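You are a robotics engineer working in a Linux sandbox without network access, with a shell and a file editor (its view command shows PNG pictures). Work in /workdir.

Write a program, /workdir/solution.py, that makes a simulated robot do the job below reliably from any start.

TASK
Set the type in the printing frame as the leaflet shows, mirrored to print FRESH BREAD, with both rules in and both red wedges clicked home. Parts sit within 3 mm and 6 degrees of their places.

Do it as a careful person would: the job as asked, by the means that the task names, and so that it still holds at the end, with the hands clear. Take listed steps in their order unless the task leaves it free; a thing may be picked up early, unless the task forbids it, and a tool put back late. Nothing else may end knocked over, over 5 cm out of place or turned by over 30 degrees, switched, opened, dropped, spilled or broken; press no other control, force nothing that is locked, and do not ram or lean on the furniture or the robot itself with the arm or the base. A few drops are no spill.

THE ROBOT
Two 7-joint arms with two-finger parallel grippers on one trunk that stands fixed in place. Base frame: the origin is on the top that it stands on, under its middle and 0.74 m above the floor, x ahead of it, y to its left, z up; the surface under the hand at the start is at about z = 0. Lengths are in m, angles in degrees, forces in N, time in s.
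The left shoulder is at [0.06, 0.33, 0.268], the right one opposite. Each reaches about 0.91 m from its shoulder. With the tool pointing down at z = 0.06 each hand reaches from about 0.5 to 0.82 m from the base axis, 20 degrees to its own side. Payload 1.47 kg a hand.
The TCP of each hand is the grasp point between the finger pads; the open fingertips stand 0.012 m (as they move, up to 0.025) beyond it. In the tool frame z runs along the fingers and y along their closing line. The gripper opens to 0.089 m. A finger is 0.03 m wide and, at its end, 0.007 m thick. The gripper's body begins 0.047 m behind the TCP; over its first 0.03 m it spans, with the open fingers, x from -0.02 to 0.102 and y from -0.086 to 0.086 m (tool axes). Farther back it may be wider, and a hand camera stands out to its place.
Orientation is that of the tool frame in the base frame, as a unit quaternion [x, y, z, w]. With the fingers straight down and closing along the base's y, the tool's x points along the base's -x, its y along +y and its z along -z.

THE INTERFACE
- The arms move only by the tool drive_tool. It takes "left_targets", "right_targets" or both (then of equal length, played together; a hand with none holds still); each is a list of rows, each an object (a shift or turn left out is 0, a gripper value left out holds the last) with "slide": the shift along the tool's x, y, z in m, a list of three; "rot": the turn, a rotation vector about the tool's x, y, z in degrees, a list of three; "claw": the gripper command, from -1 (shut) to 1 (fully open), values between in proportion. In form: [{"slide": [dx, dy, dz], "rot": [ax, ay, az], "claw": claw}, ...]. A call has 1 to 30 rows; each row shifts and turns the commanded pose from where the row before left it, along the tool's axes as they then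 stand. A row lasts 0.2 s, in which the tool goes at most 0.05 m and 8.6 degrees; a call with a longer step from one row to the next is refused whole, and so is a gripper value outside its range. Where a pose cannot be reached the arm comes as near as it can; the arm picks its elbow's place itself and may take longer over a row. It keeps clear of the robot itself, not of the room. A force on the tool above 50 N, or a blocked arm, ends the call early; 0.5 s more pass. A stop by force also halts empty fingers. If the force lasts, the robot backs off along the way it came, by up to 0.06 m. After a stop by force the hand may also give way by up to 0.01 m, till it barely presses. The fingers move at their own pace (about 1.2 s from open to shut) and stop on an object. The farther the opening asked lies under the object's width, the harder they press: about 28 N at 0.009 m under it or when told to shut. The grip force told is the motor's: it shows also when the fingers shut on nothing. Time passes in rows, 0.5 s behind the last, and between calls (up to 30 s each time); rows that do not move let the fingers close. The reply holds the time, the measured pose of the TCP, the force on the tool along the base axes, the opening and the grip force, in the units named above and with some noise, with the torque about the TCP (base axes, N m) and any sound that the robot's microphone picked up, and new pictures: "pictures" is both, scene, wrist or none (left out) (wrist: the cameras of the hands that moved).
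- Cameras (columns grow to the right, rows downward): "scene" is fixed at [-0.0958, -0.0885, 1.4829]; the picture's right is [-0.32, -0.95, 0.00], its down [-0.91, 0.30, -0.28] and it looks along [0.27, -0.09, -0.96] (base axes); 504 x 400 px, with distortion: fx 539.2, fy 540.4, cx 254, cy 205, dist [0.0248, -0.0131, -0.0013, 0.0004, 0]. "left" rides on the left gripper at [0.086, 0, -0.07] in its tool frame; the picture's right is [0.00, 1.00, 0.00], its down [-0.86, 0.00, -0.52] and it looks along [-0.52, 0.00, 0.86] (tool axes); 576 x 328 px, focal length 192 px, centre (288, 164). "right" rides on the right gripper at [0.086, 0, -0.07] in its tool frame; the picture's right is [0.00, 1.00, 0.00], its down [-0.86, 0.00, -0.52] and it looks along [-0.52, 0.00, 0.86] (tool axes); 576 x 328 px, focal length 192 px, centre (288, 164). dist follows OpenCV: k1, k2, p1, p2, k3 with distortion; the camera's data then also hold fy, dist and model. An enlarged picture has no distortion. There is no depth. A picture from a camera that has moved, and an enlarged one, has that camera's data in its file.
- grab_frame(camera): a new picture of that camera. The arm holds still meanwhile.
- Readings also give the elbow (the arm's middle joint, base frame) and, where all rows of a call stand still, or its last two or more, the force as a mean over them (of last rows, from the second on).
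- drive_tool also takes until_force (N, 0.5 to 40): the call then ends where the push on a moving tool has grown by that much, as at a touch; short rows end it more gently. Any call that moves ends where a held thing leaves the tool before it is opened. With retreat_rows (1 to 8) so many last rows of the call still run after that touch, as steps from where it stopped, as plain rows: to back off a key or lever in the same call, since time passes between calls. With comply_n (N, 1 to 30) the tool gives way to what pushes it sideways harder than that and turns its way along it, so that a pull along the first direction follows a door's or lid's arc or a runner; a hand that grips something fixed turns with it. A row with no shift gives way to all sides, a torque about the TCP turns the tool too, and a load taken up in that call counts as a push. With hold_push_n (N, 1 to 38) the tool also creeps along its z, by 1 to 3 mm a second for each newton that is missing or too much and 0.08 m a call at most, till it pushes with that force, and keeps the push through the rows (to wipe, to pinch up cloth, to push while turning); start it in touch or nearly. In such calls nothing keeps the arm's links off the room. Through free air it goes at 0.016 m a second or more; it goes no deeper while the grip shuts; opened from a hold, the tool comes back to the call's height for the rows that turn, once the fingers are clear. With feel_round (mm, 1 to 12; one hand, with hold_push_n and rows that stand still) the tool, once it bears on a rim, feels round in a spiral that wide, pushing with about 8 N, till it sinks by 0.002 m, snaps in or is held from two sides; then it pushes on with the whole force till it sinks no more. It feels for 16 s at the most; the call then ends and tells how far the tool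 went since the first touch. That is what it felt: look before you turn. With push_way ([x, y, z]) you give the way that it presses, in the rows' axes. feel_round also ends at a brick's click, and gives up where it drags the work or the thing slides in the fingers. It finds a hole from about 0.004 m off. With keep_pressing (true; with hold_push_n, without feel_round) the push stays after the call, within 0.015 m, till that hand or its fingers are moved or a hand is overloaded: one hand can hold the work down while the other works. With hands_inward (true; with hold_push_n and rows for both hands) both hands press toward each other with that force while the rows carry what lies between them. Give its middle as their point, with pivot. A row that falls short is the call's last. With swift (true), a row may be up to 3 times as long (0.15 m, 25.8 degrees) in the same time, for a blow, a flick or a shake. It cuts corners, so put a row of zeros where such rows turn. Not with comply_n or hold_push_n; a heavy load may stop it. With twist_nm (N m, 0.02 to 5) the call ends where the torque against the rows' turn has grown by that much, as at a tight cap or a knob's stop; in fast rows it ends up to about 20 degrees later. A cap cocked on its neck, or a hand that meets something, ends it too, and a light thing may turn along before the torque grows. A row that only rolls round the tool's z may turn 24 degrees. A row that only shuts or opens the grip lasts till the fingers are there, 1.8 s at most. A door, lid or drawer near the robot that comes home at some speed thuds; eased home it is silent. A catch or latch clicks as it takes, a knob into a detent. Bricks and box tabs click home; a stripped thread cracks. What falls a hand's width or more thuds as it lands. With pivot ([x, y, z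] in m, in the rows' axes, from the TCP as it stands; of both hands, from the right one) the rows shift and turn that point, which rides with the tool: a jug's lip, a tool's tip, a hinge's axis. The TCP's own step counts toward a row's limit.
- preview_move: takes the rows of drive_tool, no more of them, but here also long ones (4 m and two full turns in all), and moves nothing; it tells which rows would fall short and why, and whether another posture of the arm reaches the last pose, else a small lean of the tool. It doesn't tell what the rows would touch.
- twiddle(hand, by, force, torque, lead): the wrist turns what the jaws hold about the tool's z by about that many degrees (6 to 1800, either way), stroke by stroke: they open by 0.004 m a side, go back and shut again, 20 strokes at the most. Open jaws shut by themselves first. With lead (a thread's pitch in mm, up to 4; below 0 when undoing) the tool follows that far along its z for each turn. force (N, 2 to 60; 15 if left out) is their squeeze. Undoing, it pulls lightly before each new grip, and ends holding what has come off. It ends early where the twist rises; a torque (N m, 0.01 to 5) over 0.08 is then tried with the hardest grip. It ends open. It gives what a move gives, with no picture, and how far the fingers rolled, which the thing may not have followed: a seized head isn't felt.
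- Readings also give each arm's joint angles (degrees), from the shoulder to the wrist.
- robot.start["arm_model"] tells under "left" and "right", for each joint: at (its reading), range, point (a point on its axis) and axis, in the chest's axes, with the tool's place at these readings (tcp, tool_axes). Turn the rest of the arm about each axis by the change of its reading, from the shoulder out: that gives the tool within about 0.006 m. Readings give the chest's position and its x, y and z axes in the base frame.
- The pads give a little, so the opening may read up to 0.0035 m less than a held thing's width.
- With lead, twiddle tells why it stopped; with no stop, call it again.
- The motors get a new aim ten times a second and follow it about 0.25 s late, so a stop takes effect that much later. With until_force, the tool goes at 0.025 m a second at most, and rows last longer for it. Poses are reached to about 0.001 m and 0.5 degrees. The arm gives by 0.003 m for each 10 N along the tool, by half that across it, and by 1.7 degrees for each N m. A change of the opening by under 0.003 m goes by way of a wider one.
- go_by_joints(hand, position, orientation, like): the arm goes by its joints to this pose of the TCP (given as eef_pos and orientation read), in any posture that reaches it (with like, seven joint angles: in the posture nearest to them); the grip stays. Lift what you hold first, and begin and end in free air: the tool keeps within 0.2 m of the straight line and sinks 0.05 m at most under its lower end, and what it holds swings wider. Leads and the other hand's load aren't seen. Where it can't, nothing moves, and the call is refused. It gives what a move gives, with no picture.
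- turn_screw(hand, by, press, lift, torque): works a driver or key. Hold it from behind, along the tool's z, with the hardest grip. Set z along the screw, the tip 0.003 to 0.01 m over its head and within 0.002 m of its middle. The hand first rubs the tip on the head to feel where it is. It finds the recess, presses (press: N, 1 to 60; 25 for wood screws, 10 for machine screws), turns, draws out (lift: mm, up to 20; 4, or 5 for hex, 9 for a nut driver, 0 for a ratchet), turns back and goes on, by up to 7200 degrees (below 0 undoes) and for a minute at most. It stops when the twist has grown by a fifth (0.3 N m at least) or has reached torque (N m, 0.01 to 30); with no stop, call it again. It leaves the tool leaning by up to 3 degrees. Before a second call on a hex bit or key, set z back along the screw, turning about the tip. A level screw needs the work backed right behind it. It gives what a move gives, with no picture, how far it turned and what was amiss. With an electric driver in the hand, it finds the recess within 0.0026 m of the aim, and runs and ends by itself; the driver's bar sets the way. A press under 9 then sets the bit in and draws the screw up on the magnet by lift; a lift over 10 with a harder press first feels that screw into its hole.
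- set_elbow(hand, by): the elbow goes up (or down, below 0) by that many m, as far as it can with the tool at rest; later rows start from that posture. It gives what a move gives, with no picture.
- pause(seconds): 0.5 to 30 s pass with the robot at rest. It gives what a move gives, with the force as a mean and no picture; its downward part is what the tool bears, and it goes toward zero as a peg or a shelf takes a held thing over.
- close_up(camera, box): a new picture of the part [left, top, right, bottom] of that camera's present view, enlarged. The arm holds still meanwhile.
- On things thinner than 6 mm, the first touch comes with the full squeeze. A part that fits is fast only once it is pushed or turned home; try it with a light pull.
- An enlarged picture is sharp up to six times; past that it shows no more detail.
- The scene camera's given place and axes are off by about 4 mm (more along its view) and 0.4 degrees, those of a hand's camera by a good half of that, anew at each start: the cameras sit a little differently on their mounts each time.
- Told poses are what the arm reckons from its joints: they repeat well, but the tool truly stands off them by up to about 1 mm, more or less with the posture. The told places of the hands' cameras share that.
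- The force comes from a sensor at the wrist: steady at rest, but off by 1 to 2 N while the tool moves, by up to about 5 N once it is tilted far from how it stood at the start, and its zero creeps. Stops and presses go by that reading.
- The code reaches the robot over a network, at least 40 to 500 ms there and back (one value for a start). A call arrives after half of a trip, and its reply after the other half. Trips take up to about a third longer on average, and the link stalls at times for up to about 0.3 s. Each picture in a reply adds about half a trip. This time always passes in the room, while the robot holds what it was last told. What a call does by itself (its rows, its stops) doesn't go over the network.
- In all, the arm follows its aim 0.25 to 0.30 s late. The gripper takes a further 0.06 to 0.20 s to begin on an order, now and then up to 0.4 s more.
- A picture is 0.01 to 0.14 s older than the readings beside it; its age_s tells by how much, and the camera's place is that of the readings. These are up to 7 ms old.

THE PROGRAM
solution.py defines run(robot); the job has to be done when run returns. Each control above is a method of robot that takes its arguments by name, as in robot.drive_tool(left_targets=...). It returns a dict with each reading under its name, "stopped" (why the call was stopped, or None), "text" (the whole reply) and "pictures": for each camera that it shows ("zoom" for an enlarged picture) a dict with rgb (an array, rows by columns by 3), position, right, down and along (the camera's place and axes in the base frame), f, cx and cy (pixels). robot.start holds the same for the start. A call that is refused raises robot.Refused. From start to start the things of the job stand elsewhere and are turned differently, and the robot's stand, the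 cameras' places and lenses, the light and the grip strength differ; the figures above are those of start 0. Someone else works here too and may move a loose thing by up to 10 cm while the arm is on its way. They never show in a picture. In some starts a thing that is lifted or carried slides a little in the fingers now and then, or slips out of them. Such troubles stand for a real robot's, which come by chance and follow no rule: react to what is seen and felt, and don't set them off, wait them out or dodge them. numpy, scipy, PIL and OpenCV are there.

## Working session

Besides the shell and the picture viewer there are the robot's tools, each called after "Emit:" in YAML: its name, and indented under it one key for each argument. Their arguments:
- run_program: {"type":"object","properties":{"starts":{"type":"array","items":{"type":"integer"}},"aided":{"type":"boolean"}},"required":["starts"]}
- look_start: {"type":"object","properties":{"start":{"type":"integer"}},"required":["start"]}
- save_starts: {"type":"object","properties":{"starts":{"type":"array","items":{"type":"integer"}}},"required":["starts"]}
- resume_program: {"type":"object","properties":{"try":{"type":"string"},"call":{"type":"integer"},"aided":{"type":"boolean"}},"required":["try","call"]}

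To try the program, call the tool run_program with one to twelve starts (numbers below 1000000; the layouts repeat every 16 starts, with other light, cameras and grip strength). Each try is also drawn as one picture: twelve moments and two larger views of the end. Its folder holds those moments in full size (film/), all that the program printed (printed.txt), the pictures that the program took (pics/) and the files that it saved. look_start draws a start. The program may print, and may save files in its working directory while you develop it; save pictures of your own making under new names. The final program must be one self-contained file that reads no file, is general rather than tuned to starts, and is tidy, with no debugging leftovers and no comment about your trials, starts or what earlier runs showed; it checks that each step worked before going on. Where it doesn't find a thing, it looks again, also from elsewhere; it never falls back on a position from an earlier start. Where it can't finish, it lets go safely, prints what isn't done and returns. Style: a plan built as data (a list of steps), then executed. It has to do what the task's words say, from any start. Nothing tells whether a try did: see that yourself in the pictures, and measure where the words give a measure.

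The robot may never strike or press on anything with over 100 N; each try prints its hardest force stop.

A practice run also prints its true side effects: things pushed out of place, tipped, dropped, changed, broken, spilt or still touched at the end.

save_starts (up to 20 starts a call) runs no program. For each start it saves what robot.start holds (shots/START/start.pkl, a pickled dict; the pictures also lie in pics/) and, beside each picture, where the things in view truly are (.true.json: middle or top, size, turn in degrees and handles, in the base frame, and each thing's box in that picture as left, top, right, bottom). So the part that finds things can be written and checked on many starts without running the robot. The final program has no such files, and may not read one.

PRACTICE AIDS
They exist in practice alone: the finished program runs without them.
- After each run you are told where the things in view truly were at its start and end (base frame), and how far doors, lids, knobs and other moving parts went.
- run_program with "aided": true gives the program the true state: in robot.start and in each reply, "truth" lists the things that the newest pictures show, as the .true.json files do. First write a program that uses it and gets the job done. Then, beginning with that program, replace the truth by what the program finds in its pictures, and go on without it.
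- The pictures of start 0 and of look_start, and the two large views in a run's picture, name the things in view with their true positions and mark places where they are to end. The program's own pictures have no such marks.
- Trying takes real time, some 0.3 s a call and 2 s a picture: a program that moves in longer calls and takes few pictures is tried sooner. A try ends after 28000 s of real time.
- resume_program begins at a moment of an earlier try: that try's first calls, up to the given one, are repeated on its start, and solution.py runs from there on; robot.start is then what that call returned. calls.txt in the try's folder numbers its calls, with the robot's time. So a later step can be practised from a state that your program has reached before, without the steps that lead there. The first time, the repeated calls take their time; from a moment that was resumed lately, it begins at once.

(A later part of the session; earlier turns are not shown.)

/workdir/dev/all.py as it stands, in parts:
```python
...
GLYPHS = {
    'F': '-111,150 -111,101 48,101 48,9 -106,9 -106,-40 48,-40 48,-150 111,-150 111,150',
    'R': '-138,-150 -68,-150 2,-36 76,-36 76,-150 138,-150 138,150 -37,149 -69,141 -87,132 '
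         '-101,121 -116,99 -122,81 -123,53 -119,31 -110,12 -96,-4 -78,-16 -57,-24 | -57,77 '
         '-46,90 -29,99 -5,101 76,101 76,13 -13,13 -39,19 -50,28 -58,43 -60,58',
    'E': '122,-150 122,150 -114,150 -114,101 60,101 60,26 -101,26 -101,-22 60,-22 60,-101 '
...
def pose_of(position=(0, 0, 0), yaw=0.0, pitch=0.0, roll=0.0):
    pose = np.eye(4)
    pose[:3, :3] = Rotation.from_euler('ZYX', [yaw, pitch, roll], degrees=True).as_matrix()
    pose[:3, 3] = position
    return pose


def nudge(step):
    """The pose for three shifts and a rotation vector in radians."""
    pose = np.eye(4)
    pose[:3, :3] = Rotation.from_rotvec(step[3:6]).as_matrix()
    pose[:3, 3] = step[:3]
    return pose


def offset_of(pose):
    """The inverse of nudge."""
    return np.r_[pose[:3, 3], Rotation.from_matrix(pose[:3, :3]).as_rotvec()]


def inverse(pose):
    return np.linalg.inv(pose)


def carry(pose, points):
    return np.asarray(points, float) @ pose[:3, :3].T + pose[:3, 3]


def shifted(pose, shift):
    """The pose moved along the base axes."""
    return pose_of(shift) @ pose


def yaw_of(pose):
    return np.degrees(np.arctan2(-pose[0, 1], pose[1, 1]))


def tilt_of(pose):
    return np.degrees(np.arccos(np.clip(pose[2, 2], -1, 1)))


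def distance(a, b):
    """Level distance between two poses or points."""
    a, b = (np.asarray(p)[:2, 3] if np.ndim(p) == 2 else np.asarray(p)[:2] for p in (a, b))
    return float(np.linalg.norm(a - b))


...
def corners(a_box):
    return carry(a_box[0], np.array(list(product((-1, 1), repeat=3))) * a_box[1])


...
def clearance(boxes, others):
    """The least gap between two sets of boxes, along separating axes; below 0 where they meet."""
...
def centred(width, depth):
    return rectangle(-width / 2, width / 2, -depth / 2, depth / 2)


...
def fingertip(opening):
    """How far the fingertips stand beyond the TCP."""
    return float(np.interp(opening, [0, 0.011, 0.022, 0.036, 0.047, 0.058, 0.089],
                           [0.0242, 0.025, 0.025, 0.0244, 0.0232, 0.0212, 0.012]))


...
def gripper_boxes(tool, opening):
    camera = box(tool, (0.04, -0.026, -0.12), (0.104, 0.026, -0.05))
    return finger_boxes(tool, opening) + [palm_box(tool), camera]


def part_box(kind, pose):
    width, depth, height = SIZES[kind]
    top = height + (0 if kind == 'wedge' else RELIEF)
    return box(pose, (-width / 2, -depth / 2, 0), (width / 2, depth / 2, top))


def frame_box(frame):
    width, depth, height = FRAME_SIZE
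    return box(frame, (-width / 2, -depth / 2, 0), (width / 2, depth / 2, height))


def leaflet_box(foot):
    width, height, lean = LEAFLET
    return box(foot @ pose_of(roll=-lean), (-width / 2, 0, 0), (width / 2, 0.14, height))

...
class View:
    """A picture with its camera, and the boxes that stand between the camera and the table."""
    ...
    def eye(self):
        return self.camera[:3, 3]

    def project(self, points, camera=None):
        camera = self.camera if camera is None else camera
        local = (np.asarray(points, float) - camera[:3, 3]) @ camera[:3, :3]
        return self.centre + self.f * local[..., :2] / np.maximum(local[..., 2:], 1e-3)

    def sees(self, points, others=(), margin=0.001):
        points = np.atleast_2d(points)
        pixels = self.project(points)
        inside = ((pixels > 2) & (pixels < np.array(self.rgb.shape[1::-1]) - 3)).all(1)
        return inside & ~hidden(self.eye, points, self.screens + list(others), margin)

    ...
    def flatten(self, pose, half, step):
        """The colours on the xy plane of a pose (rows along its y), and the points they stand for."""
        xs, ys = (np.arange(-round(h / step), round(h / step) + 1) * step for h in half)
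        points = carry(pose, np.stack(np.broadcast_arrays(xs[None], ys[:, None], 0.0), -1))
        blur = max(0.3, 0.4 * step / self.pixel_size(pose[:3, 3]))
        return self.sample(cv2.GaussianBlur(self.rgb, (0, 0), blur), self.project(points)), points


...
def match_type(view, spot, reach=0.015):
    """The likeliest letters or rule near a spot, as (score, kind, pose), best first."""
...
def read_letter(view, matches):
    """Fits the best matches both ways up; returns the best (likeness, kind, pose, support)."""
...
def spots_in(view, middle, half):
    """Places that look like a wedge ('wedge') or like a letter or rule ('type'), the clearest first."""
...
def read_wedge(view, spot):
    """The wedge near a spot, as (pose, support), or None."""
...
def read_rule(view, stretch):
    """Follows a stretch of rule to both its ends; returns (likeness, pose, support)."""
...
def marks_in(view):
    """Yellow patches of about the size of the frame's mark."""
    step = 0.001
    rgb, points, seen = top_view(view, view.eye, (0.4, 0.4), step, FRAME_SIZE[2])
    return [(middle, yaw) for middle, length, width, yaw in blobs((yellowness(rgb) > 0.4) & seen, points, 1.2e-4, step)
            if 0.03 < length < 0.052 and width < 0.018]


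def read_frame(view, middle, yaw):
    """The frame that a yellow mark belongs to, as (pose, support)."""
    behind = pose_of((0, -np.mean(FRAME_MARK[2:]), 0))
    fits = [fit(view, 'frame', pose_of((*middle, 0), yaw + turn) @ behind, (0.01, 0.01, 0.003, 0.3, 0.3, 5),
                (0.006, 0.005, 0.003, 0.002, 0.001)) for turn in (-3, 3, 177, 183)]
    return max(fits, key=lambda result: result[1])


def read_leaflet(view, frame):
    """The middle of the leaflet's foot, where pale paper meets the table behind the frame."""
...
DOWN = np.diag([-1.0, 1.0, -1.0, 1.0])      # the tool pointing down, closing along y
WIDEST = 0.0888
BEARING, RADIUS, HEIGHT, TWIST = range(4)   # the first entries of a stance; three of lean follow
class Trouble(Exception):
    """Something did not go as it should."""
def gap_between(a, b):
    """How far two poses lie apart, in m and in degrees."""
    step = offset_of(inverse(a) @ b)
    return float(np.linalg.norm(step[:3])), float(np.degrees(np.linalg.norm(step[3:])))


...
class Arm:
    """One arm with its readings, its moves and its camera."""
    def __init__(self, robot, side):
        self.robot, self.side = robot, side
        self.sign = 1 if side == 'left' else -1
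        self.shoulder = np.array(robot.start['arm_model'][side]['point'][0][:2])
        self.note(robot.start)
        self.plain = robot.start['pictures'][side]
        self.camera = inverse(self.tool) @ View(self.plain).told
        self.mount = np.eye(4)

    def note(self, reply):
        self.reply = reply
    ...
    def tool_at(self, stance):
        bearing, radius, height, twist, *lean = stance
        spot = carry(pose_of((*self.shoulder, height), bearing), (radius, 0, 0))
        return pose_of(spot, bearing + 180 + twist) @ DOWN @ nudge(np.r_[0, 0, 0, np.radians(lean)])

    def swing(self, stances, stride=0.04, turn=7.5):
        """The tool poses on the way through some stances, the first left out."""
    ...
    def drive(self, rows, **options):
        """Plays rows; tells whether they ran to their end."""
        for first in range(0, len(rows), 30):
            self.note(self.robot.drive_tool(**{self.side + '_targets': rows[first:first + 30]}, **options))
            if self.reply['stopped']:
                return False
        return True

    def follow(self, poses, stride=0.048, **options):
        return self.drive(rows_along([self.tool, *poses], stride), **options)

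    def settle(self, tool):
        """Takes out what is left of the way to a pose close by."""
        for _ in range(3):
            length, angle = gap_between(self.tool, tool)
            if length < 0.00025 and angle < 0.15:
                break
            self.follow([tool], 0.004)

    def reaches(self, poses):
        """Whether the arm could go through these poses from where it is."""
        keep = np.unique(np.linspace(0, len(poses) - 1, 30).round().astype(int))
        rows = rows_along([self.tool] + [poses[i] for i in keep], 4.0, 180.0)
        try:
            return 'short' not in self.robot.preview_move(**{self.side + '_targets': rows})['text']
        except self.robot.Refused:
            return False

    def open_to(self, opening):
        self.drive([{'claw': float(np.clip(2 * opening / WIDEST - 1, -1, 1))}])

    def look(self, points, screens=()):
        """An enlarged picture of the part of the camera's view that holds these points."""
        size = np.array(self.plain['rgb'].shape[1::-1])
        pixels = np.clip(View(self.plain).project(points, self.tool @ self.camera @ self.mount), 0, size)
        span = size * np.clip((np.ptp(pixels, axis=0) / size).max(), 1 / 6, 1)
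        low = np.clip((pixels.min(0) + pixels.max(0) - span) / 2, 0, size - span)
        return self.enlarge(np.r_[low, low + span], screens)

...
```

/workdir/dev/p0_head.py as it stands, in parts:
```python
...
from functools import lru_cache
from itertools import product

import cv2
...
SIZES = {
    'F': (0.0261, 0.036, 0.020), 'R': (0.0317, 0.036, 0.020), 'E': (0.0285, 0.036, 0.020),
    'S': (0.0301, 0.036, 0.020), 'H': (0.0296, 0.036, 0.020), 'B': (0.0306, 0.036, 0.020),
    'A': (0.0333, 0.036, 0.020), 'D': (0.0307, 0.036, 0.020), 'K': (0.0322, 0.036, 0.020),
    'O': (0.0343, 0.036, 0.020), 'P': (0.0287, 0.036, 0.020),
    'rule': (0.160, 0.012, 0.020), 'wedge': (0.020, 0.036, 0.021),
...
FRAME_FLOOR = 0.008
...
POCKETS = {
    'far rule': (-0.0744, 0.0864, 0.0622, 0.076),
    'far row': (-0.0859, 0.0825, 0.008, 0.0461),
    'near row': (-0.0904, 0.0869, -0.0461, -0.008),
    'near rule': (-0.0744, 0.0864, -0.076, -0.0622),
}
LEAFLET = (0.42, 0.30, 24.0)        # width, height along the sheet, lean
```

```bash
cd /workdir/dev; python3 - <<'EOF'
s=open('p4_arm.py').read()
a=s.index('    def look(self')
s=s[:a]+'''    def boxes(self, tool, opening):
        """The room that the gripper, its load and the forearm take."""
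        wrist = carry(tool, (0, 0, -0.25))
        x, y = self.shoulder - wrist[:2]
        forearm = box(pose_of(wrist, np.degrees(np.arctan2(y, x))), (-0.04, -0.06, -0.045), (0.3, 0.06, 0.05))
        load = [part_box(self.load.kind, tool @ self.load.pose)] if self.load else []
        return gripper_boxes(tool, opening) + load, forearm

    def outlook(self, screens=()):
        """The camera's present view, for working out where things will show."""
        view = View(self.plain, screens=gripper_boxes(self.tool, self.opening)[:-1] + list(screens))
        view.camera = self.tool @ self.camera @ self.mount
        return view

    def enlarge(self, window, screens=()):
        reply = self.robot.close_up(camera=self.side, box=[int(round(edge)) for edge in window])
        return View(reply['pictures']['zoom'], self.mount, self.outlook(screens).screens)

    def look(self, points, screens=()):
        """An enlarged picture of the part of the camera's view that holds these points."""
        pixels = np.clip(self.outlook().project(points), 0, self.size)
        span = self.size * np.clip((np.ptp(pixels, axis=0) / self.size).max(), 1 / 6, 1)
        low = np.clip((pixels.min(0) + pixels.max(0) - span) / 2, 0, self.size - span)
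        return self.enlarge(np.r_[low, low + span], screens)
'''
s=s.replace('''        self.mount = np.eye(4)

''','''        self.size = np.array(self.plain['rgb'].shape[1::-1])
        self.mount = np.eye(4)      # how the camera sits off its told place
        self.load = None            # the part in the fingers, with its pose in the tool frame

''')
a=s.index('    def settle('); b=s.index('    def reaches(')
s=s[:a]+'''    def settle(self, tool, slack=(0.001, 0.001, 0.001, 0.6), tries=3):
        """Works off what the joints' play leaves of the way to a pose, along the tool's x, y, z and in turn."""
        limits = np.r_[slack[:3], np.radians([0.6, 0.6, slack[3]])]
        for _ in range(tries):
            error = offset_of(inverse(self.tool) @ tool)
            if (np.abs(error) <= limits).all():
                break
            self.follow([self.tool @ nudge(np.where(np.abs(error) > 0.6 * limits, 0.7 * error, 0))], 0.004)

'''+s[b:]
open('p4_arm.py','w').write(s)
EOF
cat > p5_table.py <<'EOF'


# ---------------------------------------------------------------- the table


@dataclass(eq=False)
class Part:
    kind: str
    pose: np.ndarray

    @property
    def box(self):
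        return part_box(self.kind, self.pose)


@dataclass(frozen=True)
class Place:
    """Where a part belongs: its pocket, and how far to the right of the frame's middle."""
    kind: str
    pocket: str
    x: float

    def __str__(self):
        return f'the {self.kind} in the {self.pocket.replace("rule", "slot")}'

    def pose(self, frame):
        return frame @ pose_of((self.x, np.mean(POCKETS[self.pocket][2:]), FRAME_FLOOR))


def column(middle, radius, low, high):
    """Boxes that make up a round column."""
    half = np.array([0.95, 0.39]) * radius
    return [box(pose_of((*middle, 0), yaw), (*-half, low), (*half, high)) for yaw in (0, 45, 90, 135)]


def around(spot, reach, height=0.03):
    return corners(box(pose_of((spot[0], spot[1], 0)), (-reach, -reach, 0), (reach, reach, height)))


class Table:
    """What is known of the things on the table."""

    def __init__(self, shoulders):
        self.frame = self.leaflet = None
        self.loose, self.set = [], {}
        self.views = []
        self.stands = column((0, 0), 0.05, 0, 0.06) + [box(np.eye(4), (-0.11, -0.03, 0.06), (0.07, 0.03, 0.11))]
        for shoulder in shoulders:
            self.stands += column(shoulder, 0.065, 0, 0.33)

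    def tall(self):
        return self.stands + ([] if self.leaflet is None else [leaflet_box(self.leaflet)])

    def low(self, but=None):
        parts = [part.box for part in (*self.loose, *self.set.values()) if part is not but]
        return parts + ([] if self.frame is None else [frame_box(self.frame)])

    def note(self, kind, pose):
        """Enters a part that was seen, in place of what was thought to lie there."""
        if any(distance(part.pose, pose) < 0.008 for part in self.set.values()):
            return None
        part = Part(kind, pose)
        self.loose = [other for other in self.loose if clearance([other.box], [part.box]) > -0.004] + [part]
        return part

    def lying(self, kind):
        return [part for part in self.loose if part.kind == kind]

    def known_at(self, spot):
        point = box(pose_of((spot[0], spot[1], 0)), (0, 0, 0), (0, 0, 0.04))
        return clearance([point], [part.box for part in (*self.loose, *self.set.values())]) < 0

    def bare(self, pose, half):
        """Whether the latest picture that shows this patch of the table shows nothing on it."""
        for view in self.views[::-1]:
            if view.sees(carry(pose, np.c_[centred(*(2 * np.array(half))), np.zeros(4)])).all():
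                rgb, points = view.flatten(pose, half, 0.002)
                if view.sees(points.reshape(-1, 3)).all():
                    shade = cv2.GaussianBlur(np.log(rgb + 10), (0, 0), 1.0)
                    steps = max(np.abs(shade[3:] - shade[:-3]).max(), np.abs(shade[:, 3:] - shade[:, :-3]).max())
                    return steps < 0.12
        return False


def calibrate(sightings, frame):
    """How a camera sits on its mount and where the frame stands, from (told camera, frame as seen) pairs."""
    def poses(state):
        return nudge(state[:6]), frame @ nudge(np.r_[state[6:8], 0, 0, 0, state[8]])

    def misses(state):
        mount, pose = poses(state)
        errors = [offset_of(inverse(pose) @ told @ mount @ seen) / [5e-4, 5e-4, 3e-4, 0.004, 0.004, 0.001]
                  for told, seen in sightings]
        return np.concatenate([*errors, state[:3] / 0.0025, state[3:6] / 0.004])

    return poses(least_squares(misses, np.zeros(9), x_scale=1e-3, loss='soft_l1', f_scale=2).x)
EOF
cat > p6_job.py <<'EOF'


# ---------------------------------------------------------------- the job

HIGH = 0.32         # a height of the TCP that clears everything
HOVER = 0.045       # how far short of a grasp the hand stops to look
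CARRY = 0.045       # the height of a carried part's foot
SPARE = 0.011       # how much wider than a part the fingers open
PARK = (55, 0.36, HIGH)

# Where the hands look from: bearing toward their own side, radius and height.
LOOKOUTS = [(-50, 0.38, HIGH), (0, 0.36, HIGH), (50, 0.36, HIGH), (-25, 0.26, HIGH), (25, 0.26, HIGH),
            (-70, 0.28, HIGH), (80, 0.30, HIGH), (-25, 0.48, HIGH), (25, 0.48, HIGH)]


def behind(tool, height):
    """The tool drawn back along the fingers until it stands that much higher."""
    return tool @ pose_of((0, 0, height / tool[2, 2]))


def raised(pose, height):
    return shifted(pose, (0, 0, height))


def levelled(pose):
    """The pose of a part, without a tilt too small to be told from none."""
    return pose if tilt_of(pose) > 3.5 else pose_of(pose[:3, 3], yaw_of(pose))


@dataclass(frozen=True)
class Hold:
    """A way to grip a part: the tool's turn against it, and its lean about the closing line."""
    kind: str
    turn: int
    pitch: int

    @property
    def width(self):
        return SIZES[self.kind][1 if self.turn % 180 == 0 else 0]

    @property
    def tool(self):
        """The tool's pose in the part's frame. The fingers keep clear of the neighbour on its right."""
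        width, _, height = SIZES[self.kind]
        aside = min(0.0, width / 2 - 0.0165) if self.turn % 180 == 0 else 0.0
        tip = height - 0.0078 + 0.006 * abs(np.sin(np.radians(self.pitch)))
        return (pose_of((aside, 0, tip), self.turn) @ DOWN @ pose_of(pitch=self.pitch)
                @ pose_of((0, 0, -fingertip(self.width))))


class Job:
    def __init__(self, robot):
        self.arms = [Arm(robot, side) for side in ('left', 'right')]
        self.table = Table([arm.shoulder for arm in self.arms])

    # ------------------------------------------------------------ getting about

    def room(self, arm, tools, opening, but=None):
        """The least gap that the arm leaves to the things about it, in any of these tool poses."""
        hands, forearms = zip(*(arm.boxes(tool, opening) for tool in tools))
        leaflet = [] if self.table.leaflet is None else [leaflet_box(self.table.leaflet)]
        return min(clearance(sum(hands, []), self.table.tall() + self.table.low(but)), clearance(forearms, leaflet))

    def route(self, arm, tool, beyond=()):
        """Tool poses that lead clear of everything to a pose, from which the arm also reaches those beyond."""
        start, goal = arm.stance(), arm.stance(tool)
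        needed = min(0.015, self.room(arm, [arm.tool, tool], arm.opening) - 0.002)
        ways = [[start, goal]] if self.table.leaflet is not None else []
        level = [max(start[HEIGHT], goal[HEIGHT])] if ways else []
        for height, radius in product(level + [HIGH], (None, 0.36, 0.26)):
            ways.append([start] + [np.r_[end[BEARING], radius or end[RADIUS], height, end[TWIST:]]
                                   for end in (start, goal)] + [goal])
        for stances in ways:
            poses = arm.swing(stances) or [tool]
            if self.room(arm, poses, arm.opening) >= needed and arm.reaches([*poses, *beyond]):
                return poses
        return None

    def travel(self, arm, tool):
        self.make_way(arm)
        poses = self.route(arm, tool)
        if poses is None:
            raise Trouble(f'the {arm.side} hand finds no clear way')
        ran = arm.follow(poses)
        self.check_load(arm)
        if not ran or gap_between(arm.tool, tool)[0] > 0.01:
            raise Trouble(f'the {arm.side} hand was stopped on its way')

    def lookout(self, arm, bearing, radius, height):
        return arm.tool_at([arm.sign * bearing, radius, height, 0, 0, 15, 0])

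    def park(self, arm):
        if distance(arm.tool, self.lookout(arm, *PARK)) > 0.02:
            poses = self.route(arm, self.lookout(arm, *PARK))
            if poses is None or not arm.follow(poses):
                raise Trouble(f'the {arm.side} hand cannot get out of the way')

    def make_way(self, arm):
        """Parks the other arm."""
        self.park(self.arms[arm is self.arms[0]])

    def clear_hands(self):
        for arm in sorted(self.arms, key=lambda arm: -arm.sign * arm.tool[1, 3]):
            self.park(arm)

    # ------------------------------------------------------------ finding things

    def find_frame(self):
        """Finds the frame by its yellow mark, and the leaflet behind it."""
        frames, views = [], []
        for lookout in LOOKOUTS:
            for arm in self.arms:
                self.travel(arm, self.lookout(arm, *lookout))
                views.append(arm.enlarge(np.r_[0, 0, arm.size], self.table.tall()))
                frames += [read_frame(views[-1], *mark) for mark in marks_in(views[-1])]
            pose, support = max(frames, key=lambda reading: reading[1], default=(None, 0.0))
            if support > 0.6:
                self.table.frame = pose_of((*pose[:2, 3], 0), yaw_of(pose))
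                score, foot = max((read_leaflet(view, self.table.frame) for view in views), key=lambda r: r[0])
                if score > 0.05:
                    self.table.leaflet = foot
                    return
        raise Trouble('the frame or the leaflet is nowhere to be seen')

    def calibrate(self, arm):
        """Learns how the hand's camera sits, by looking at the frame from all sides."""
        frame, sightings = self.table.frame, []
        tools = []
        for turn in (0, 90, 180, 270):
            options = []
            for pitch, height in product((0, 20), (0.22, 0.26, 0.32)):
                tool = pose_of(yaw=yaw_of(frame) + turn) @ DOWN @ pose_of(pitch=pitch)
                camera = tool @ arm.camera
                ray = camera[:3, 2] - 0.12 * camera[:3, 1]
                tool[:3, 3] = frame[:3, 3] + ray * (height / ray[2]) - camera[:3, 3]
                if self.room(arm, [tool], arm.opening) > 0.02:
                    options.append((self.strain(arm, tool, arm.opening) + 10 * height, tool))
            tools += [tool for cost, tool in sorted(options, key=lambda option: option[0])[:1] if cost < np.inf]
        for tool in sorted(tools, key=lambda tool: arm.stance(tool)[TWIST]):
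            self.make_way(arm)
            if self.route(arm, tool) is None:
                continue
            self.travel(arm, tool)
            view = arm.look(corners(frame_box(frame)), self.table.tall())
            fits = [fit(view, 'frame', frame @ pose_of((x, 0, 0)), (0.01, 0.01, 0.005, 0.5, 0.5, 2),
                        (0.006, 0.004, 0.002, 0.001, 0.001)) for x in (-0.006, 0, 0.006)]
            pose, support = max(fits, key=lambda result: result[1])
            if support > 0.55:
                sightings.append((view.told, inverse(view.camera) @ pose))
        if not sightings:
            raise Trouble(f'the {arm.side} camera gets no good look at the frame')
        arm.mount, self.table.frame = calibrate(sightings, frame)

    def identify(self, arm, sort, spot):
        """Takes a close look at a spot, and enters the part that lies there."""
        screens = self.table.tall()
        view = arm.look(around(spot, 0.04), screens)
        if sort == 'wedge':
            pose, support = read_wedge(view, spot) or (None, 0.0)
            return self.table.note('wedge', pose) if support > 0.55 else None
        matches = match_type(view, spot)
        like, kind, pose, support = read_letter(view, matches)
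        stretch = next((pose for score, kind, pose in matches[:2] if kind == 'rule' and score > 0.5), None)
        if like < 0.8 and stretch is not None:
            view = arm.look(corners(box(stretch, (-0.16, -0.02, 0), (0.16, 0.02, 0.03))), screens)
            kind, (like, pose, support) = 'rule', read_rule(view, stretch)
        return self.table.note(kind, pose) if like > 0.8 and support > 0.4 else None

    def scan(self, arm, cells, found):
        """Looks over the cells of the table that are in sight, window by window; returns the others."""
        view = arm.outlook(self.table.tall())
        patches = cells[:, None] + np.c_[centred(0.056, 0.056), np.zeros(4)]
        pixels = view.project(patches)
        usable = (view.sees(patches.reshape(-1, 3)).reshape(-1, 4).all(1)
                  & (np.linalg.norm(cells[:, :2] - view.eye[:2], axis=1) < 1.1 * view.eye[2]))
        span = arm.size * np.clip(0.14 / view.eye[2], 1 / 3, 1)
        lows = np.array(list(product(np.linspace(0, 1, 13), repeat=2))) * (arm.size - span)
        within = usable & ((pixels.min(1) > lows[:, None]) & (pixels.max(1) < lows[:, None] + span)).all(2)
        unseen = np.ones(len(cells), bool)
        while not found() and (within & unseen).sum(1).max() >= min(6, 1 + unseen.sum() // 60):
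            best = (within & unseen).sum(1).argmax()
            view = arm.enlarge(np.r_[lows[best], lows[best] + span], self.table.tall())
            self.table.views.append(view)
            low, high = cells[within[best], :2].min(0), cells[within[best], :2].max(0)
            for sort, spot in spots_in(view, (low + high) / 2, (high - low) / 2 + 0.02)[:8]:
                if not self.table.known_at(spot):
                    self.identify(arm, sort, spot)
            unseen &= ~within[best]
        return cells[unseen]

    def search(self, found, near=None):
        """Looks from one place after another until found() holds, first about the spot near."""
        grid = np.array(list(product(np.arange(0, 0.7, 0.025), np.arange(-0.85, 0.86, 0.025), [0.022])))
        reach = np.min([np.linalg.norm(grid[:, :2] - arm.shoulder, axis=1) for arm in self.arms], 0)
        grid = grid[(reach > 0.09) & (reach < 0.62)]
        areas = [grid, grid] if near is None else [grid[np.linalg.norm(grid[:, :2] - near, axis=1) < 0.15], grid]
        for number, cells in enumerate(areas):
            stops = [(arm, self.lookout(arm, bearing + 10 * number, radius, height))
                     for bearing, radius, height in LOOKOUTS for arm in self.arms]
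            if near is not None:
                stops.sort(key=lambda stop: distance(stop[1], near))
            else:
                stops[:6] = sorted(stops[:6], key=lambda stop: -stop[0].tool[1, 3] * stop[0].sign, reverse=True)
            for arm, tool in stops:
                if found():
                    return
                if len(cells) and np.linalg.norm(cells[:, :2] - tool[:2, 3], axis=1).min() < 0.3:
                    self.make_way(arm)
                    if self.route(arm, tool) is not None:
                        self.travel(arm, tool)
                        arm.open_to(WIDEST)
                        cells = self.scan(arm, cells, found)

    def find_parts(self, kinds):
        def missing():
            return [kind for kind in sorted(set(kinds)) if len(self.table.lying(kind)) < kinds.count(kind)]

        self.search(lambda: not missing())
        if missing():
            raise Trouble('not found: ' + ', '.join(missing()))

    # ------------------------------------------------------------ choosing a way

    def strain(self, arm, tool, opening, but=None):
        """How awkward a tool pose is for the arm; infinite where it is out of the question."""
        stance, wrist = arm.stance(tool), distance(carry(tool, (0, 0, -0.25)), arm.shoulder)
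        if abs(stance[TWIST]) > 165 or not 0.175 < wrist < 0.71 or self.room(arm, [tool], opening, but) < -0.0005:
            return np.inf
        tight = 0.02 - clearance(gripper_boxes(tool, opening), self.table.tall())
        return ((stance[TWIST] / 150) ** 2 + np.linalg.norm(stance[4:]) / 8 + 100 * max(0, tight)
                + 40 * max(0, 0.22 - wrist) + 20 * max(0, wrist - 0.62))

    def grasps(self, part, turns, pitches):
        """The ways to grip a part, as (strain, arm, hold, the part's pose as it is taken)."""
        result = []
        for spin in (0, 180) if part.kind in ('rule', 'wedge') else (0,):
            pose = levelled(part.pose) @ pose_of(yaw=spin)
            for arm, turn, pitch in product(self.arms, turns, pitches):
                hold = Hold(part.kind, turn, pitch)
                if hold.width < 0.06:
                    result.append((self.strain(arm, pose @ hold.tool, hold.width + SPARE, part), arm, hold, pose))
        return [grasp for grasp in result if grasp[0] < np.inf]

    def moves(self, part, grasps, goal):
        """The grasps that can also put the part at the goal, the easiest first."""
        options = [(strain + self.strain(arm, goal @ hold.tool, hold.width + 0.006, part), arm, hold, pose)
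                   for strain, arm, hold, pose in grasps]
        return sorted((option for option in options if option[0] < np.inf), key=lambda option: option[0])

    def doable(self, moves, goal):
        """The first of the moves that the arm agrees to, as (arm, hold, the part's pose), or None."""
        for _, arm, hold, pose in moves[:6]:
            self.make_way(arm)
            if all(self.route(arm, behind(tool, HOVER), [tool]) for tool in (pose @ hold.tool, goal @ hold.tool)):
                return arm, hold, pose
        return None

    def resting_places(self, part, goal):
        """Bare spots, the nearest first, with a turn from which the part goes to the goal with ease."""
        spots = sorted(product(np.arange(0.14, 0.5, 0.03), np.arange(-0.54, 0.55, 0.03)),
                       key=lambda spot: distance(spot, part.pose) + distance(spot, goal))
        half = np.array(SIZES[part.kind][:2]) / 2 + 0.015
        for spot in spots:
            for yaw in range(0, 360, 45):
                rest = Part(part.kind, pose_of((*spot, 0), yaw))
                if (clearance([rest.box], self.table.tall() + self.table.low(part)) > 0.025
                        and self.table.bare(rest.pose, half)):
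                    onward = self.moves(rest, self.grasps(rest, (0, 180), (0,)), goal)
                    if onward and onward[0][0] < 2.5:
                        yield rest.pose

    # ------------------------------------------------------------ handling

    def check_load(self, arm):
        if arm.load and arm.opening < min(SIZES[arm.load.kind][:2]) - 0.006:
            kind, arm.load = arm.load.kind, None
            raise Trouble(f'the {kind} slipped out of the fingers', arm.tool[:2, 3])

    def pick(self, arm, part, hold, pose):
        """Looks at the part once more from close by, grips it and lifts it."""
        arm.open_to(hold.width + SPARE)
        self.travel(arm, behind(pose @ hold.tool, HOVER))
        self.table.loose.remove(part)
        if part.kind == 'rule':
            view = arm.look(corners(part.box))
            like, seen, support = read_rule(view, pose)
            part = self.table.note('rule', seen) if like > 0.7 and support > 0.4 else None
        else:
            part = self.identify(arm, 'wedge' if part.kind == 'wedge' else 'type', pose[:2, 3])
        if part is None or part.kind != hold.kind:
            raise Trouble(f'the {hold.kind} is no longer where it was', pose[:2, 3])
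        seen = levelled(part.pose)
        if part.kind in ('rule', 'wedge') and gap_between(seen, pose)[1] > 90:
            seen = seen @ pose_of(yaw=180)
        tool = seen @ hold.tool
        if gap_between(seen, pose)[1] > 20 or self.strain(arm, tool, hold.width + SPARE, part) == np.inf:
            raise Trouble(f'the {hold.kind} lies otherwise than it did')
        arm.follow([behind(tool, HOVER - 0.01), behind(tool, 0.018)], 0.01)
        arm.settle(behind(tool, 0.018))
        arm.follow([tool], 0.003, until_force=6)
        if gap_between(arm.tool, tool)[0] < 0.003:
            arm.open_to(0)
            if abs(arm.opening - hold.width + 0.001) < 0.003:
                self.table.loose.remove(part)
                arm.load = Part(part.kind, inverse(hold.tool))
                arm.follow([behind(tool, max(CARRY - seen[2, 3], 0.03))], 0.012)
                return self.check_load(arm)
            arm.open_to(hold.width + SPARE)
        arm.follow([behind(tool, HOVER)], 0.012)
        raise Trouble(f'the fingers missed the {hold.kind}')

    def let_go(self, arm, spare):
        """Opens the fingers a little and draws them back; returns the part where it is thought to be."""
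        part = Part(arm.load.kind, arm.tool @ arm.load.pose)
        arm.load = None
        arm.open_to(arm.opening + 0.001 + spare)
        arm.follow([raised(arm.tool, 0.015)], 0.005)
        arm.follow([raised(arm.tool, HOVER - 0.015)], 0.015)
        return part

    def put_down(self, arm, rest):
        tool = rest @ inverse(arm.load.pose)
        self.travel(arm, raised(tool, CARRY))
        arm.follow([raised(tool, 0.016)], 0.01)
        arm.follow([raised(tool, -0.004)], 0.002, until_force=4)
        self.check_load(arm)
        part = self.let_go(arm, SPARE)
        self.table.note(part.kind, part.pose)

    def sight_frame(self, arm, place):
        """The frame as the hand's camera sees it about a place."""
        frame, load = self.table.frame, arm.load and [part_box(arm.load.kind, arm.tool @ arm.load.pose)]
        reach = max(0.07, SIZES[place.kind][0] / 2 + 0.03)
        area = box(frame, (max(place.x - reach, -0.11), -0.095, 0.019), (min(place.x + reach, 0.11), 0.095, 0.019))
        view = arm.look(corners(area), self.table.tall())
        others = [part.box for part in (*self.table.loose, *self.table.set.values())] + (load or [])
        pose, support = fit(view, 'frame', frame, (0.0015, 0.0015, 0.0007, 0.15, 0.15, 0.3),
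                            (0.003, 0.002, 0.001, 0.001), others)
        return pose

    def sight_load(self, arm):
        """Sees how the part sits in the fingers."""
        kind, guess = arm.load.kind, arm.tool @ arm.load.pose
        view = arm.look(corners((arm.load.box[0], arm.load.box[1] + 0.005)) @ arm.tool[:3, :3].T + arm.tool[:3, 3])
        pose, support = fit(view, kind, guess, (0.004, 0.001, 0.002, 0.7, 3, 0.7))
        if support < 0.45:
            raise Trouble(f'the {kind} does not sit in the fingers as it should')
        arm.load.pose = inverse(arm.tool) @ pose

    def insert(self, arm, place):
        """Lowers the held part into its pocket, and closes a letter up to its neighbour."""
        is_letter = place.kind in GLYPHS
        self.travel(arm, raised(place.pose(self.table.frame), CARRY - FRAME_FLOOR) @ inverse(arm.load.pose))
        for _ in range(3):
            self.sight_load(arm)
            seat = place.pose(self.sight_frame(arm, place))
            entry = seat @ pose_of((-0.0035 * is_letter, 0, 0)) @ inverse(arm.load.pose)
            arm.follow([raised(entry, 0.028)], 0.005)
            arm.settle(raised(entry, 0.028))
            arm.follow([raised(entry, 0.014)], 0.004, until_force=6)
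            arm.settle(raised(entry, 0.013), (0.001 if is_letter else 0.0004, 0.0004, 0.001, 0.25 if place.kind == 'rule' else 0.8), 8)
            arm.follow([raised(arm.tool, entry[2, 3] - arm.tool[2, 3] + 0.0005)], 0.0012, until_force=4)
            self.check_load(arm)
            if arm.tool[2, 3] - entry[2, 3] > 0.007:
                arm.drive([{}] * 3, hold_push_n=8, feel_round=2.5, push_way=(-arm.tool[2, :3]).tolist())
            if arm.tool[2, 3] - entry[2, 3] < 0.007:
                break
            arm.follow([raised(arm.tool, 0.024)], 0.008)
        else:
            raise Trouble(f'{place} does not go in')
        if is_letter:
            way = carry(inverse(seat), (arm.tool @ arm.load.pose)[:3, 3])[0]
            arm.follow([shifted(arm.tool, seat[:3, 0] * (0.0008 - way))], 0.001, until_force=4)
        if place.kind == 'wedge':
            arm.follow([raised(arm.tool, -0.016)], 0.001, until_force=30)
        return self.let_go(arm, 0.006)

    def misfit(self, arm, place, guess):
        """Looks at a part in the frame; returns its pose and what is wrong with it, if anything."""
        frame = self.sight_frame(arm, place)
        others = [part.box for other, part in self.table.set.items() if other != place]
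        view = arm.look(corners((part_box(place.kind, guess)[0], part_box(place.kind, guess)[1] + 0.006)))
        pose, support = fit(view, place.kind, guess, (0.003, 0.002, 0.003, 3, 3, 3), others=others + [frame_box(frame)])
        off, turn = gap_between(place.pose(frame), pose)
        wrong = 'is not to be seen' if support < 0.4 else 'sits badly' if off > 0.002 or turn > 4 else None
        return pose, wrong

    def set_part(self, place):
        """Brings a part to its place, by way of a resting place where no one grip will do."""
        near, trouble = None, None
        for _ in range(8):
            try:
                self.search(lambda: self.table.lying(place.kind), near)
                if self.bring(place):
                    return
            except Trouble as error:
                trouble, near = error.args[0], (error.args[1:] or [None])[0]
                print(f'{place}: {trouble}')
                self.unload()
        raise Trouble(trouble or f'no way to bring {place}')

    def bring(self, place):
        """Moves a part of the right kind one leg on; tells whether it now sits in its place."""
        goal = place.pose(self.table.frame)
        parts = self.table.lying(place.kind)
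        if not parts:
            raise Trouble(f'no {place.kind} is to be seen')
        options = [(part, self.moves(part, self.grasps(part, (0, 180), (0, -12, 12)), goal)) for part in parts]
        for part, moves in sorted(options, key=lambda option: option[1][0][0] if option[1] else np.inf):
            move = self.doable(moves, goal)
            if move:
                arm = move[0]
                self.pick(arm, part, *move[1:])
                self.table.set[place] = part = self.insert(arm, place)
                part.pose, wrong = self.misfit(arm, place, part.pose)
                if wrong:
                    self.table.loose.append(self.table.set.pop(place))
                    raise Trouble(f'it {wrong}', part.pose[:2, 3])
                return True
        for part in parts:
            grasps = self.grasps(part, (0, 90, 180, 270), (0, -12, 12, -24, 24))
            for rest in islice(self.resting_places(part, goal), 40 if grasps else 0):
                move = self.doable(self.moves(part, grasps, rest), rest)
                if move:
                    self.pick(move[0], part, *move[1:])
                    self.put_down(move[0], rest)
                    return False
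        raise Trouble(f'the {place.kind} is out of reach')

    def unload(self):
        """Puts down whatever a hand still holds, on the nearest bare spot."""
        for arm in self.arms:
            if arm.load:
                part = Part(arm.load.kind, arm.tool @ arm.load.pose)
                for rest in islice(self.resting_places(part, part.pose), 40):
                    tool = rest @ inverse(arm.load.pose)
                    if self.strain(arm, tool, arm.opening) < np.inf:
                        self.put_down(arm, rest)
                        break
EOF
cat > p7_plan.py <<'EOF'


# ---------------------------------------------------------------- the plan


@dataclass(frozen=True)
class Step:
    name: str
    action: Callable
    arguments: tuple = ()


def places_in_order():
    """The leaflet's order: each row from the right, so that it prints mirrored; the wedges; the rules."""
    letters, wedges, rules = [], [], []
    for side, word in (('far', 'FRESH'), ('near', 'BREAD')):
        left, edge = POCKETS[side + ' row'][:2]
        for kind in word:
            edge -= SIZES[kind][0]
            letters.append(Place(kind, side + ' row', edge + SIZES[kind][0] / 2))
        wedges.append(Place('wedge', side + ' row', (left + edge) / 2))
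        rules.append(Place('rule', side + ' rule', float(np.mean(POCKETS[side + ' rule'][:2]))))
    return letters + wedges + rules


def make_plan(job):
    places = places_in_order()
    return [
        Step('raise the hands', job.clear_hands),
        Step('find the frame', job.find_frame),
        *(Step(f'calibrate the {arm.side} camera', job.calibrate, (arm,)) for arm in job.arms),
        Step('find the parts', job.find_parts, ([place.kind for place in places],)),
        *(Step(f'set {place}', job.set_part, (place,)) for place in places),
        Step('take the hands away', job.clear_hands),
    ]


def run(robot):
    job = Job(robot)
    plan = make_plan(job)
    for number, step in enumerate(plan):
        try:
            step.action(*step.arguments)
        except (Trouble, robot.Refused) as error:
            print(f'Cannot {step.name}: {error.args[0]}.')
            print('Not done: ' + '; '.join(step.name for step in plan[number:]) + '.')
            return
    print('FRESH BREAD is set and locked.')
EOF
python3 - <<'EOF'
s=open('/workdir/dev/p0_head.py').read()
s=s.replace("from itertools import product\n","from itertools import islice, product\nfrom typing import Callable\n").replace("LEAFLET = (0.42, 0.30, 24.0) ","LEAFLET = (0.45, 0.30, 22.0) ")
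open('/workdir/dev/p0_head.py','w').write(s)
s=open('/workdir/dev/p2_geom.py').read()
s=s.replace("(-width / 2, 0, 0), (width / 2, 0.14, height))","(-width / 2 - 0.015, -0.005, 0), (width / 2 + 0.015, 0.14, height))")
open('/workdir/dev/p2_geom.py','w').write(s)
s=open('/workdir/dev/p0_head.py').read().replace("LEAFLET = (0.45,","LEAFLET = (0.42,")
open('/workdir/dev/p0_head.py','w').write(s)
EOF
cat > tail.py <<'EOF'


# ================================================================ development logging
import pickle, sys, time, traceback
np.set_printoptions(precision=2, suppress=True, linewidth=220, legacy='1.25')
_LOG = {'fits': [], 'job': None}
_out = open('log.txt', 'w')
def _p(*a):
    print(*a, file=_out); _out.flush()
_print = print
def print(*a, **k):
    _print(*a, **k)
    if 'file' not in k: _print('##', *a, file=_out)
def _fmt(x):
    if isinstance(x, np.ndarray) and x.shape == (4, 4): return '<%.4f %.4f %.4f y%.1f t%.1f>' % (*x[:3, 3], yaw_of(x), tilt_of(x))
    if isinstance(x, Arm): return x.side
    if isinstance(x, Part): return 'Part(%s %s)' % (x.kind, _fmt(x.pose))
    if isinstance(x, (tuple, list)): return '(' + ', '.join(map(_fmt, x[:6])) + ')'
    if callable(x): return 'fn'
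    if isinstance(x, float): return '%.4f' % x
    return str(x)
def _trace(cls, name, enter=False):
    f = getattr(cls, name)
    def g(self, *a, **k):
        if enter: _p('>', name, _fmt(a), 't=%.0f cpu=%.0f' % (max(x.reply['clock'] for x in _LOG['job'].arms), time.process_time()))
        r = f(self, *a, **k)
        if not enter or r is not None: _p('  <', name, '' if enter else _fmt(a), '->', _fmt(r))
        return r
    setattr(cls, name, g)
for _n in ('pick', 'insert', 'put_down', 'search', 'set_part', 'calibrate', 'unload'): _trace(Job, _n, True)
for _n in ('identify', 'misfit'): _trace(Job, _n)
_init = Job.__init__
def _init2(self, robot):
    _init(self, robot); _LOG['job'] = self
Job.__init__ = _init2
_cal = calibrate
def calibrate(s, f):
    m, p = _cal(s, f); d = offset_of(m)
    _p('   mount', len(s), d[:3] * 1000, np.degrees(d[3:]), 'frame', _fmt(p), 'res', [tuple(np.round(offset_of(inverse(p) @ t @ m @ x)[:3] * 1000, 1)) for t, x in s], 'leaflet', _fmt(_LOG['job'].table.leaflet))
    return m, p
_fit = fit
def fit(view, kind, guess, freedom, *a, **k):
    pose, sup = _fit(view, kind, guess, freedom, *a, **k)
    who = sys._getframe(1).f_code.co_name
    if who.startswith(('sight', 'misfit')):
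        d = offset_of(inverse(guess) @ pose); _p('    fit', who, kind, 'pic', view.number, d[:3] * 1000, np.degrees(d[3:]), 'sup %.2f' % sup)
        _LOG['fits'].append((who, kind, view.number, guess, pose, sup))
    return pose, sup
_enl = Arm.enlarge
_PICS = []
def _enl2(self, *a, **k):
    v = _enl(self, *a, **k); v.number = len(_PICS)
    _PICS.append(dict(jpg=cv2.imencode('.png', v.rgb.astype(np.uint8))[1], told=v.told, mount=self.mount, f=v.f, centre=v.centre, screens=v.screens, tool=self.tool.copy(), opening=self.opening, who=[sys._getframe(i).f_code.co_name for i in (1, 2)]))
    return v
Arm.enlarge = _enl2
_drive = Arm.drive
def _drive2(self, rows, **o):
    r = _drive(self, rows, **o)
    extra = [l for l in self.reply['text'].split('\n') if not l.startswith(('clock', 'left_', 'right_', 'chest', 'stopped in row'))and l.strip()]
    if o or not r or extra:
        _p('    drive', len(rows), {k: v for k, v in o.items() if k != 'push_way'}, _fmt(self.tool), 'F', self.reply[self.side + '_contact_force'], 'w', self.opening, (self.reply['stopped'] or '')[:110], extra or '')
    return r
Arm.drive = _drive2
_settle = Arm.settle
def _settle2(self, tool, *a):
    t = self.reply['clock']; _settle(self, tool, *a); d = offset_of(inverse(tool) @ self.tool)
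    if a: _p('    settle', d[:3] * 1000, np.degrees(d[3:]), '%.1fs' % (self.reply['clock'] - t))
Arm.settle = _settle2
_reaches = Arm.reaches
def _reaches2(self, poses):
    r = _reaches(self, poses)
    if not r: _p('    unreachable', self.side, self.stance(), '->', self.stance(poses[-1]))
    return r
Arm.reaches = _reaches2
_run = run
def run(robot):
    try:
        _run(robot)
    except Exception:
        _p(traceback.format_exc()); raise
    finally:
        t = _LOG['job'].table
        pickle.dump(dict(pics=_PICS, fits=_LOG['fits'], frame=t.frame, leaflet=t.leaflet, loose=[(p.kind, p.pose) for p in t.loose], set=[(k.kind, k.pocket, k.x, p.pose) for k, p in t.set.items()]), open('dump.pkl', 'wb'))
EOF
cat > build.sh <<'EOF'
cd /workdir/dev; cat p[0-9]_*.py > all.py; cat all.py tail.py > ../solution.py; python3 -c "import all"
EOF
sh build.sh
```

```text
(no output)
```

Emit:
run_program:
  starts: [7]

```text
start 7: the program ran to its end; ended at 159 s after 174 calls; force stops 0; side effects: none; picture: runs/010_start7/film.png
truly, at the start (base frame, m): letter f block middle [0.42, -0.403, 0.016], turned -3.0 degrees; letter r block middle [0.324, -0.301, 0.016], turned -66.0 degrees; letter e block middle [0.123, -0.235, 0.012], turned -64.0 degrees; letter s block middle [0.448, 0.142, 0.012], turned -51.0 degrees; letter h block middle [0.455, -0.09, 0.012], turned 9.0 degrees; letter b block middle [0.262, -0.309, 0.016], turned 15.0 degrees; letter r block middle [0.111, -0.054, 0.012], turned -63.0 degrees; letter e block middle [0.405, 0.413, 0.016], turned 47.0 degrees; letter a block middle [0.166, 0.317, 0.012], turned 157.0 degrees; letter d block middle [0.077, 0.176, 0.012], turned 167.0 degrees; line rule middle [0.226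, 0.159, 0.012], turned 3.0 degrees; line rule middle [0.323, -0.166, 0.012], turned -174.0 degrees; locking wedge middle [0.431, -0.492, 0.011], turned -24.0 degrees; locking wedge middle [0.489, -0.007, 0.011], turned 154.0 degrees; leaflet middle [0.663, -0.019, 0.133], turned -91.0 degrees; type tray middle [0.362, -0.318, 0.006], turned -90.0 degrees
truly, at the end (base frame, m): letter f block middle [0.337, -0.068, 0.02], turned -90.0 degrees; letter r block middle [0.324, -0.301, 0.016], turned -66.0 degrees; letter e block middle [0.123, -0.235, 0.012], turned -64.0 degrees; letter s block middle [0.448, 0.142, 0.012], turned -51.0 degrees; letter h block middle [0.455, -0.09, 0.012], turned 9.0 degrees; letter r block middle [0.111, -0.054, 0.012], turned -63.0 degrees; letter e block middle [0.405, 0.413, 0.016], turned 47.0 degrees; letter a block middle [0.166, 0.317, 0.012], turned 157.0 degrees; letter d block middle [0.077, 0.176, 0.012], turned 167.0 degrees; line rule middle [0.226, 0.159, 0.012], turned 3.0 degrees; line rule middle [0.323, -0.166, 0.012], turned -174.0 degrees; locking wedge middle [0.431, -0.492, 0.011], turned -24.0 degrees; locking wedge middle [0.489, -0.007, 0.011], turned 154.0 degrees; letter p block middle [0.362, -0.246, 0.016], turned -173.0 degrees; type tray middle [0.362, -0.318, 0.006], turned -90.0 degrees; leaflet middle [0.663, -0.019, 0.133], turned -91.0 degrees
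the F in the far row: it sits badly
the F in the far row: the F is out of reach
the F in the far row: the F is out of reach
the F in the far row: the F is out of reach
the F in the far row: the F is out of reach
the F in the far row: the F is out of reach
the F in the far row: the F is out of reach
the F in the far row: the F is out of reach
Cannot set the F in the far row: the F is out of reach.
Not done: set the F in the far row; set the R in the far row; set the E in the far row; set the S in the far row; set the H in the far row; set the B in the near row; set the R in the near row; set the E in the near row; set the A in the near row; set the D in the near row; set the wedge in the far row; set the wedge in the near row; set the rule in the far slot; set the rule in the near slot; take the hands away.
```

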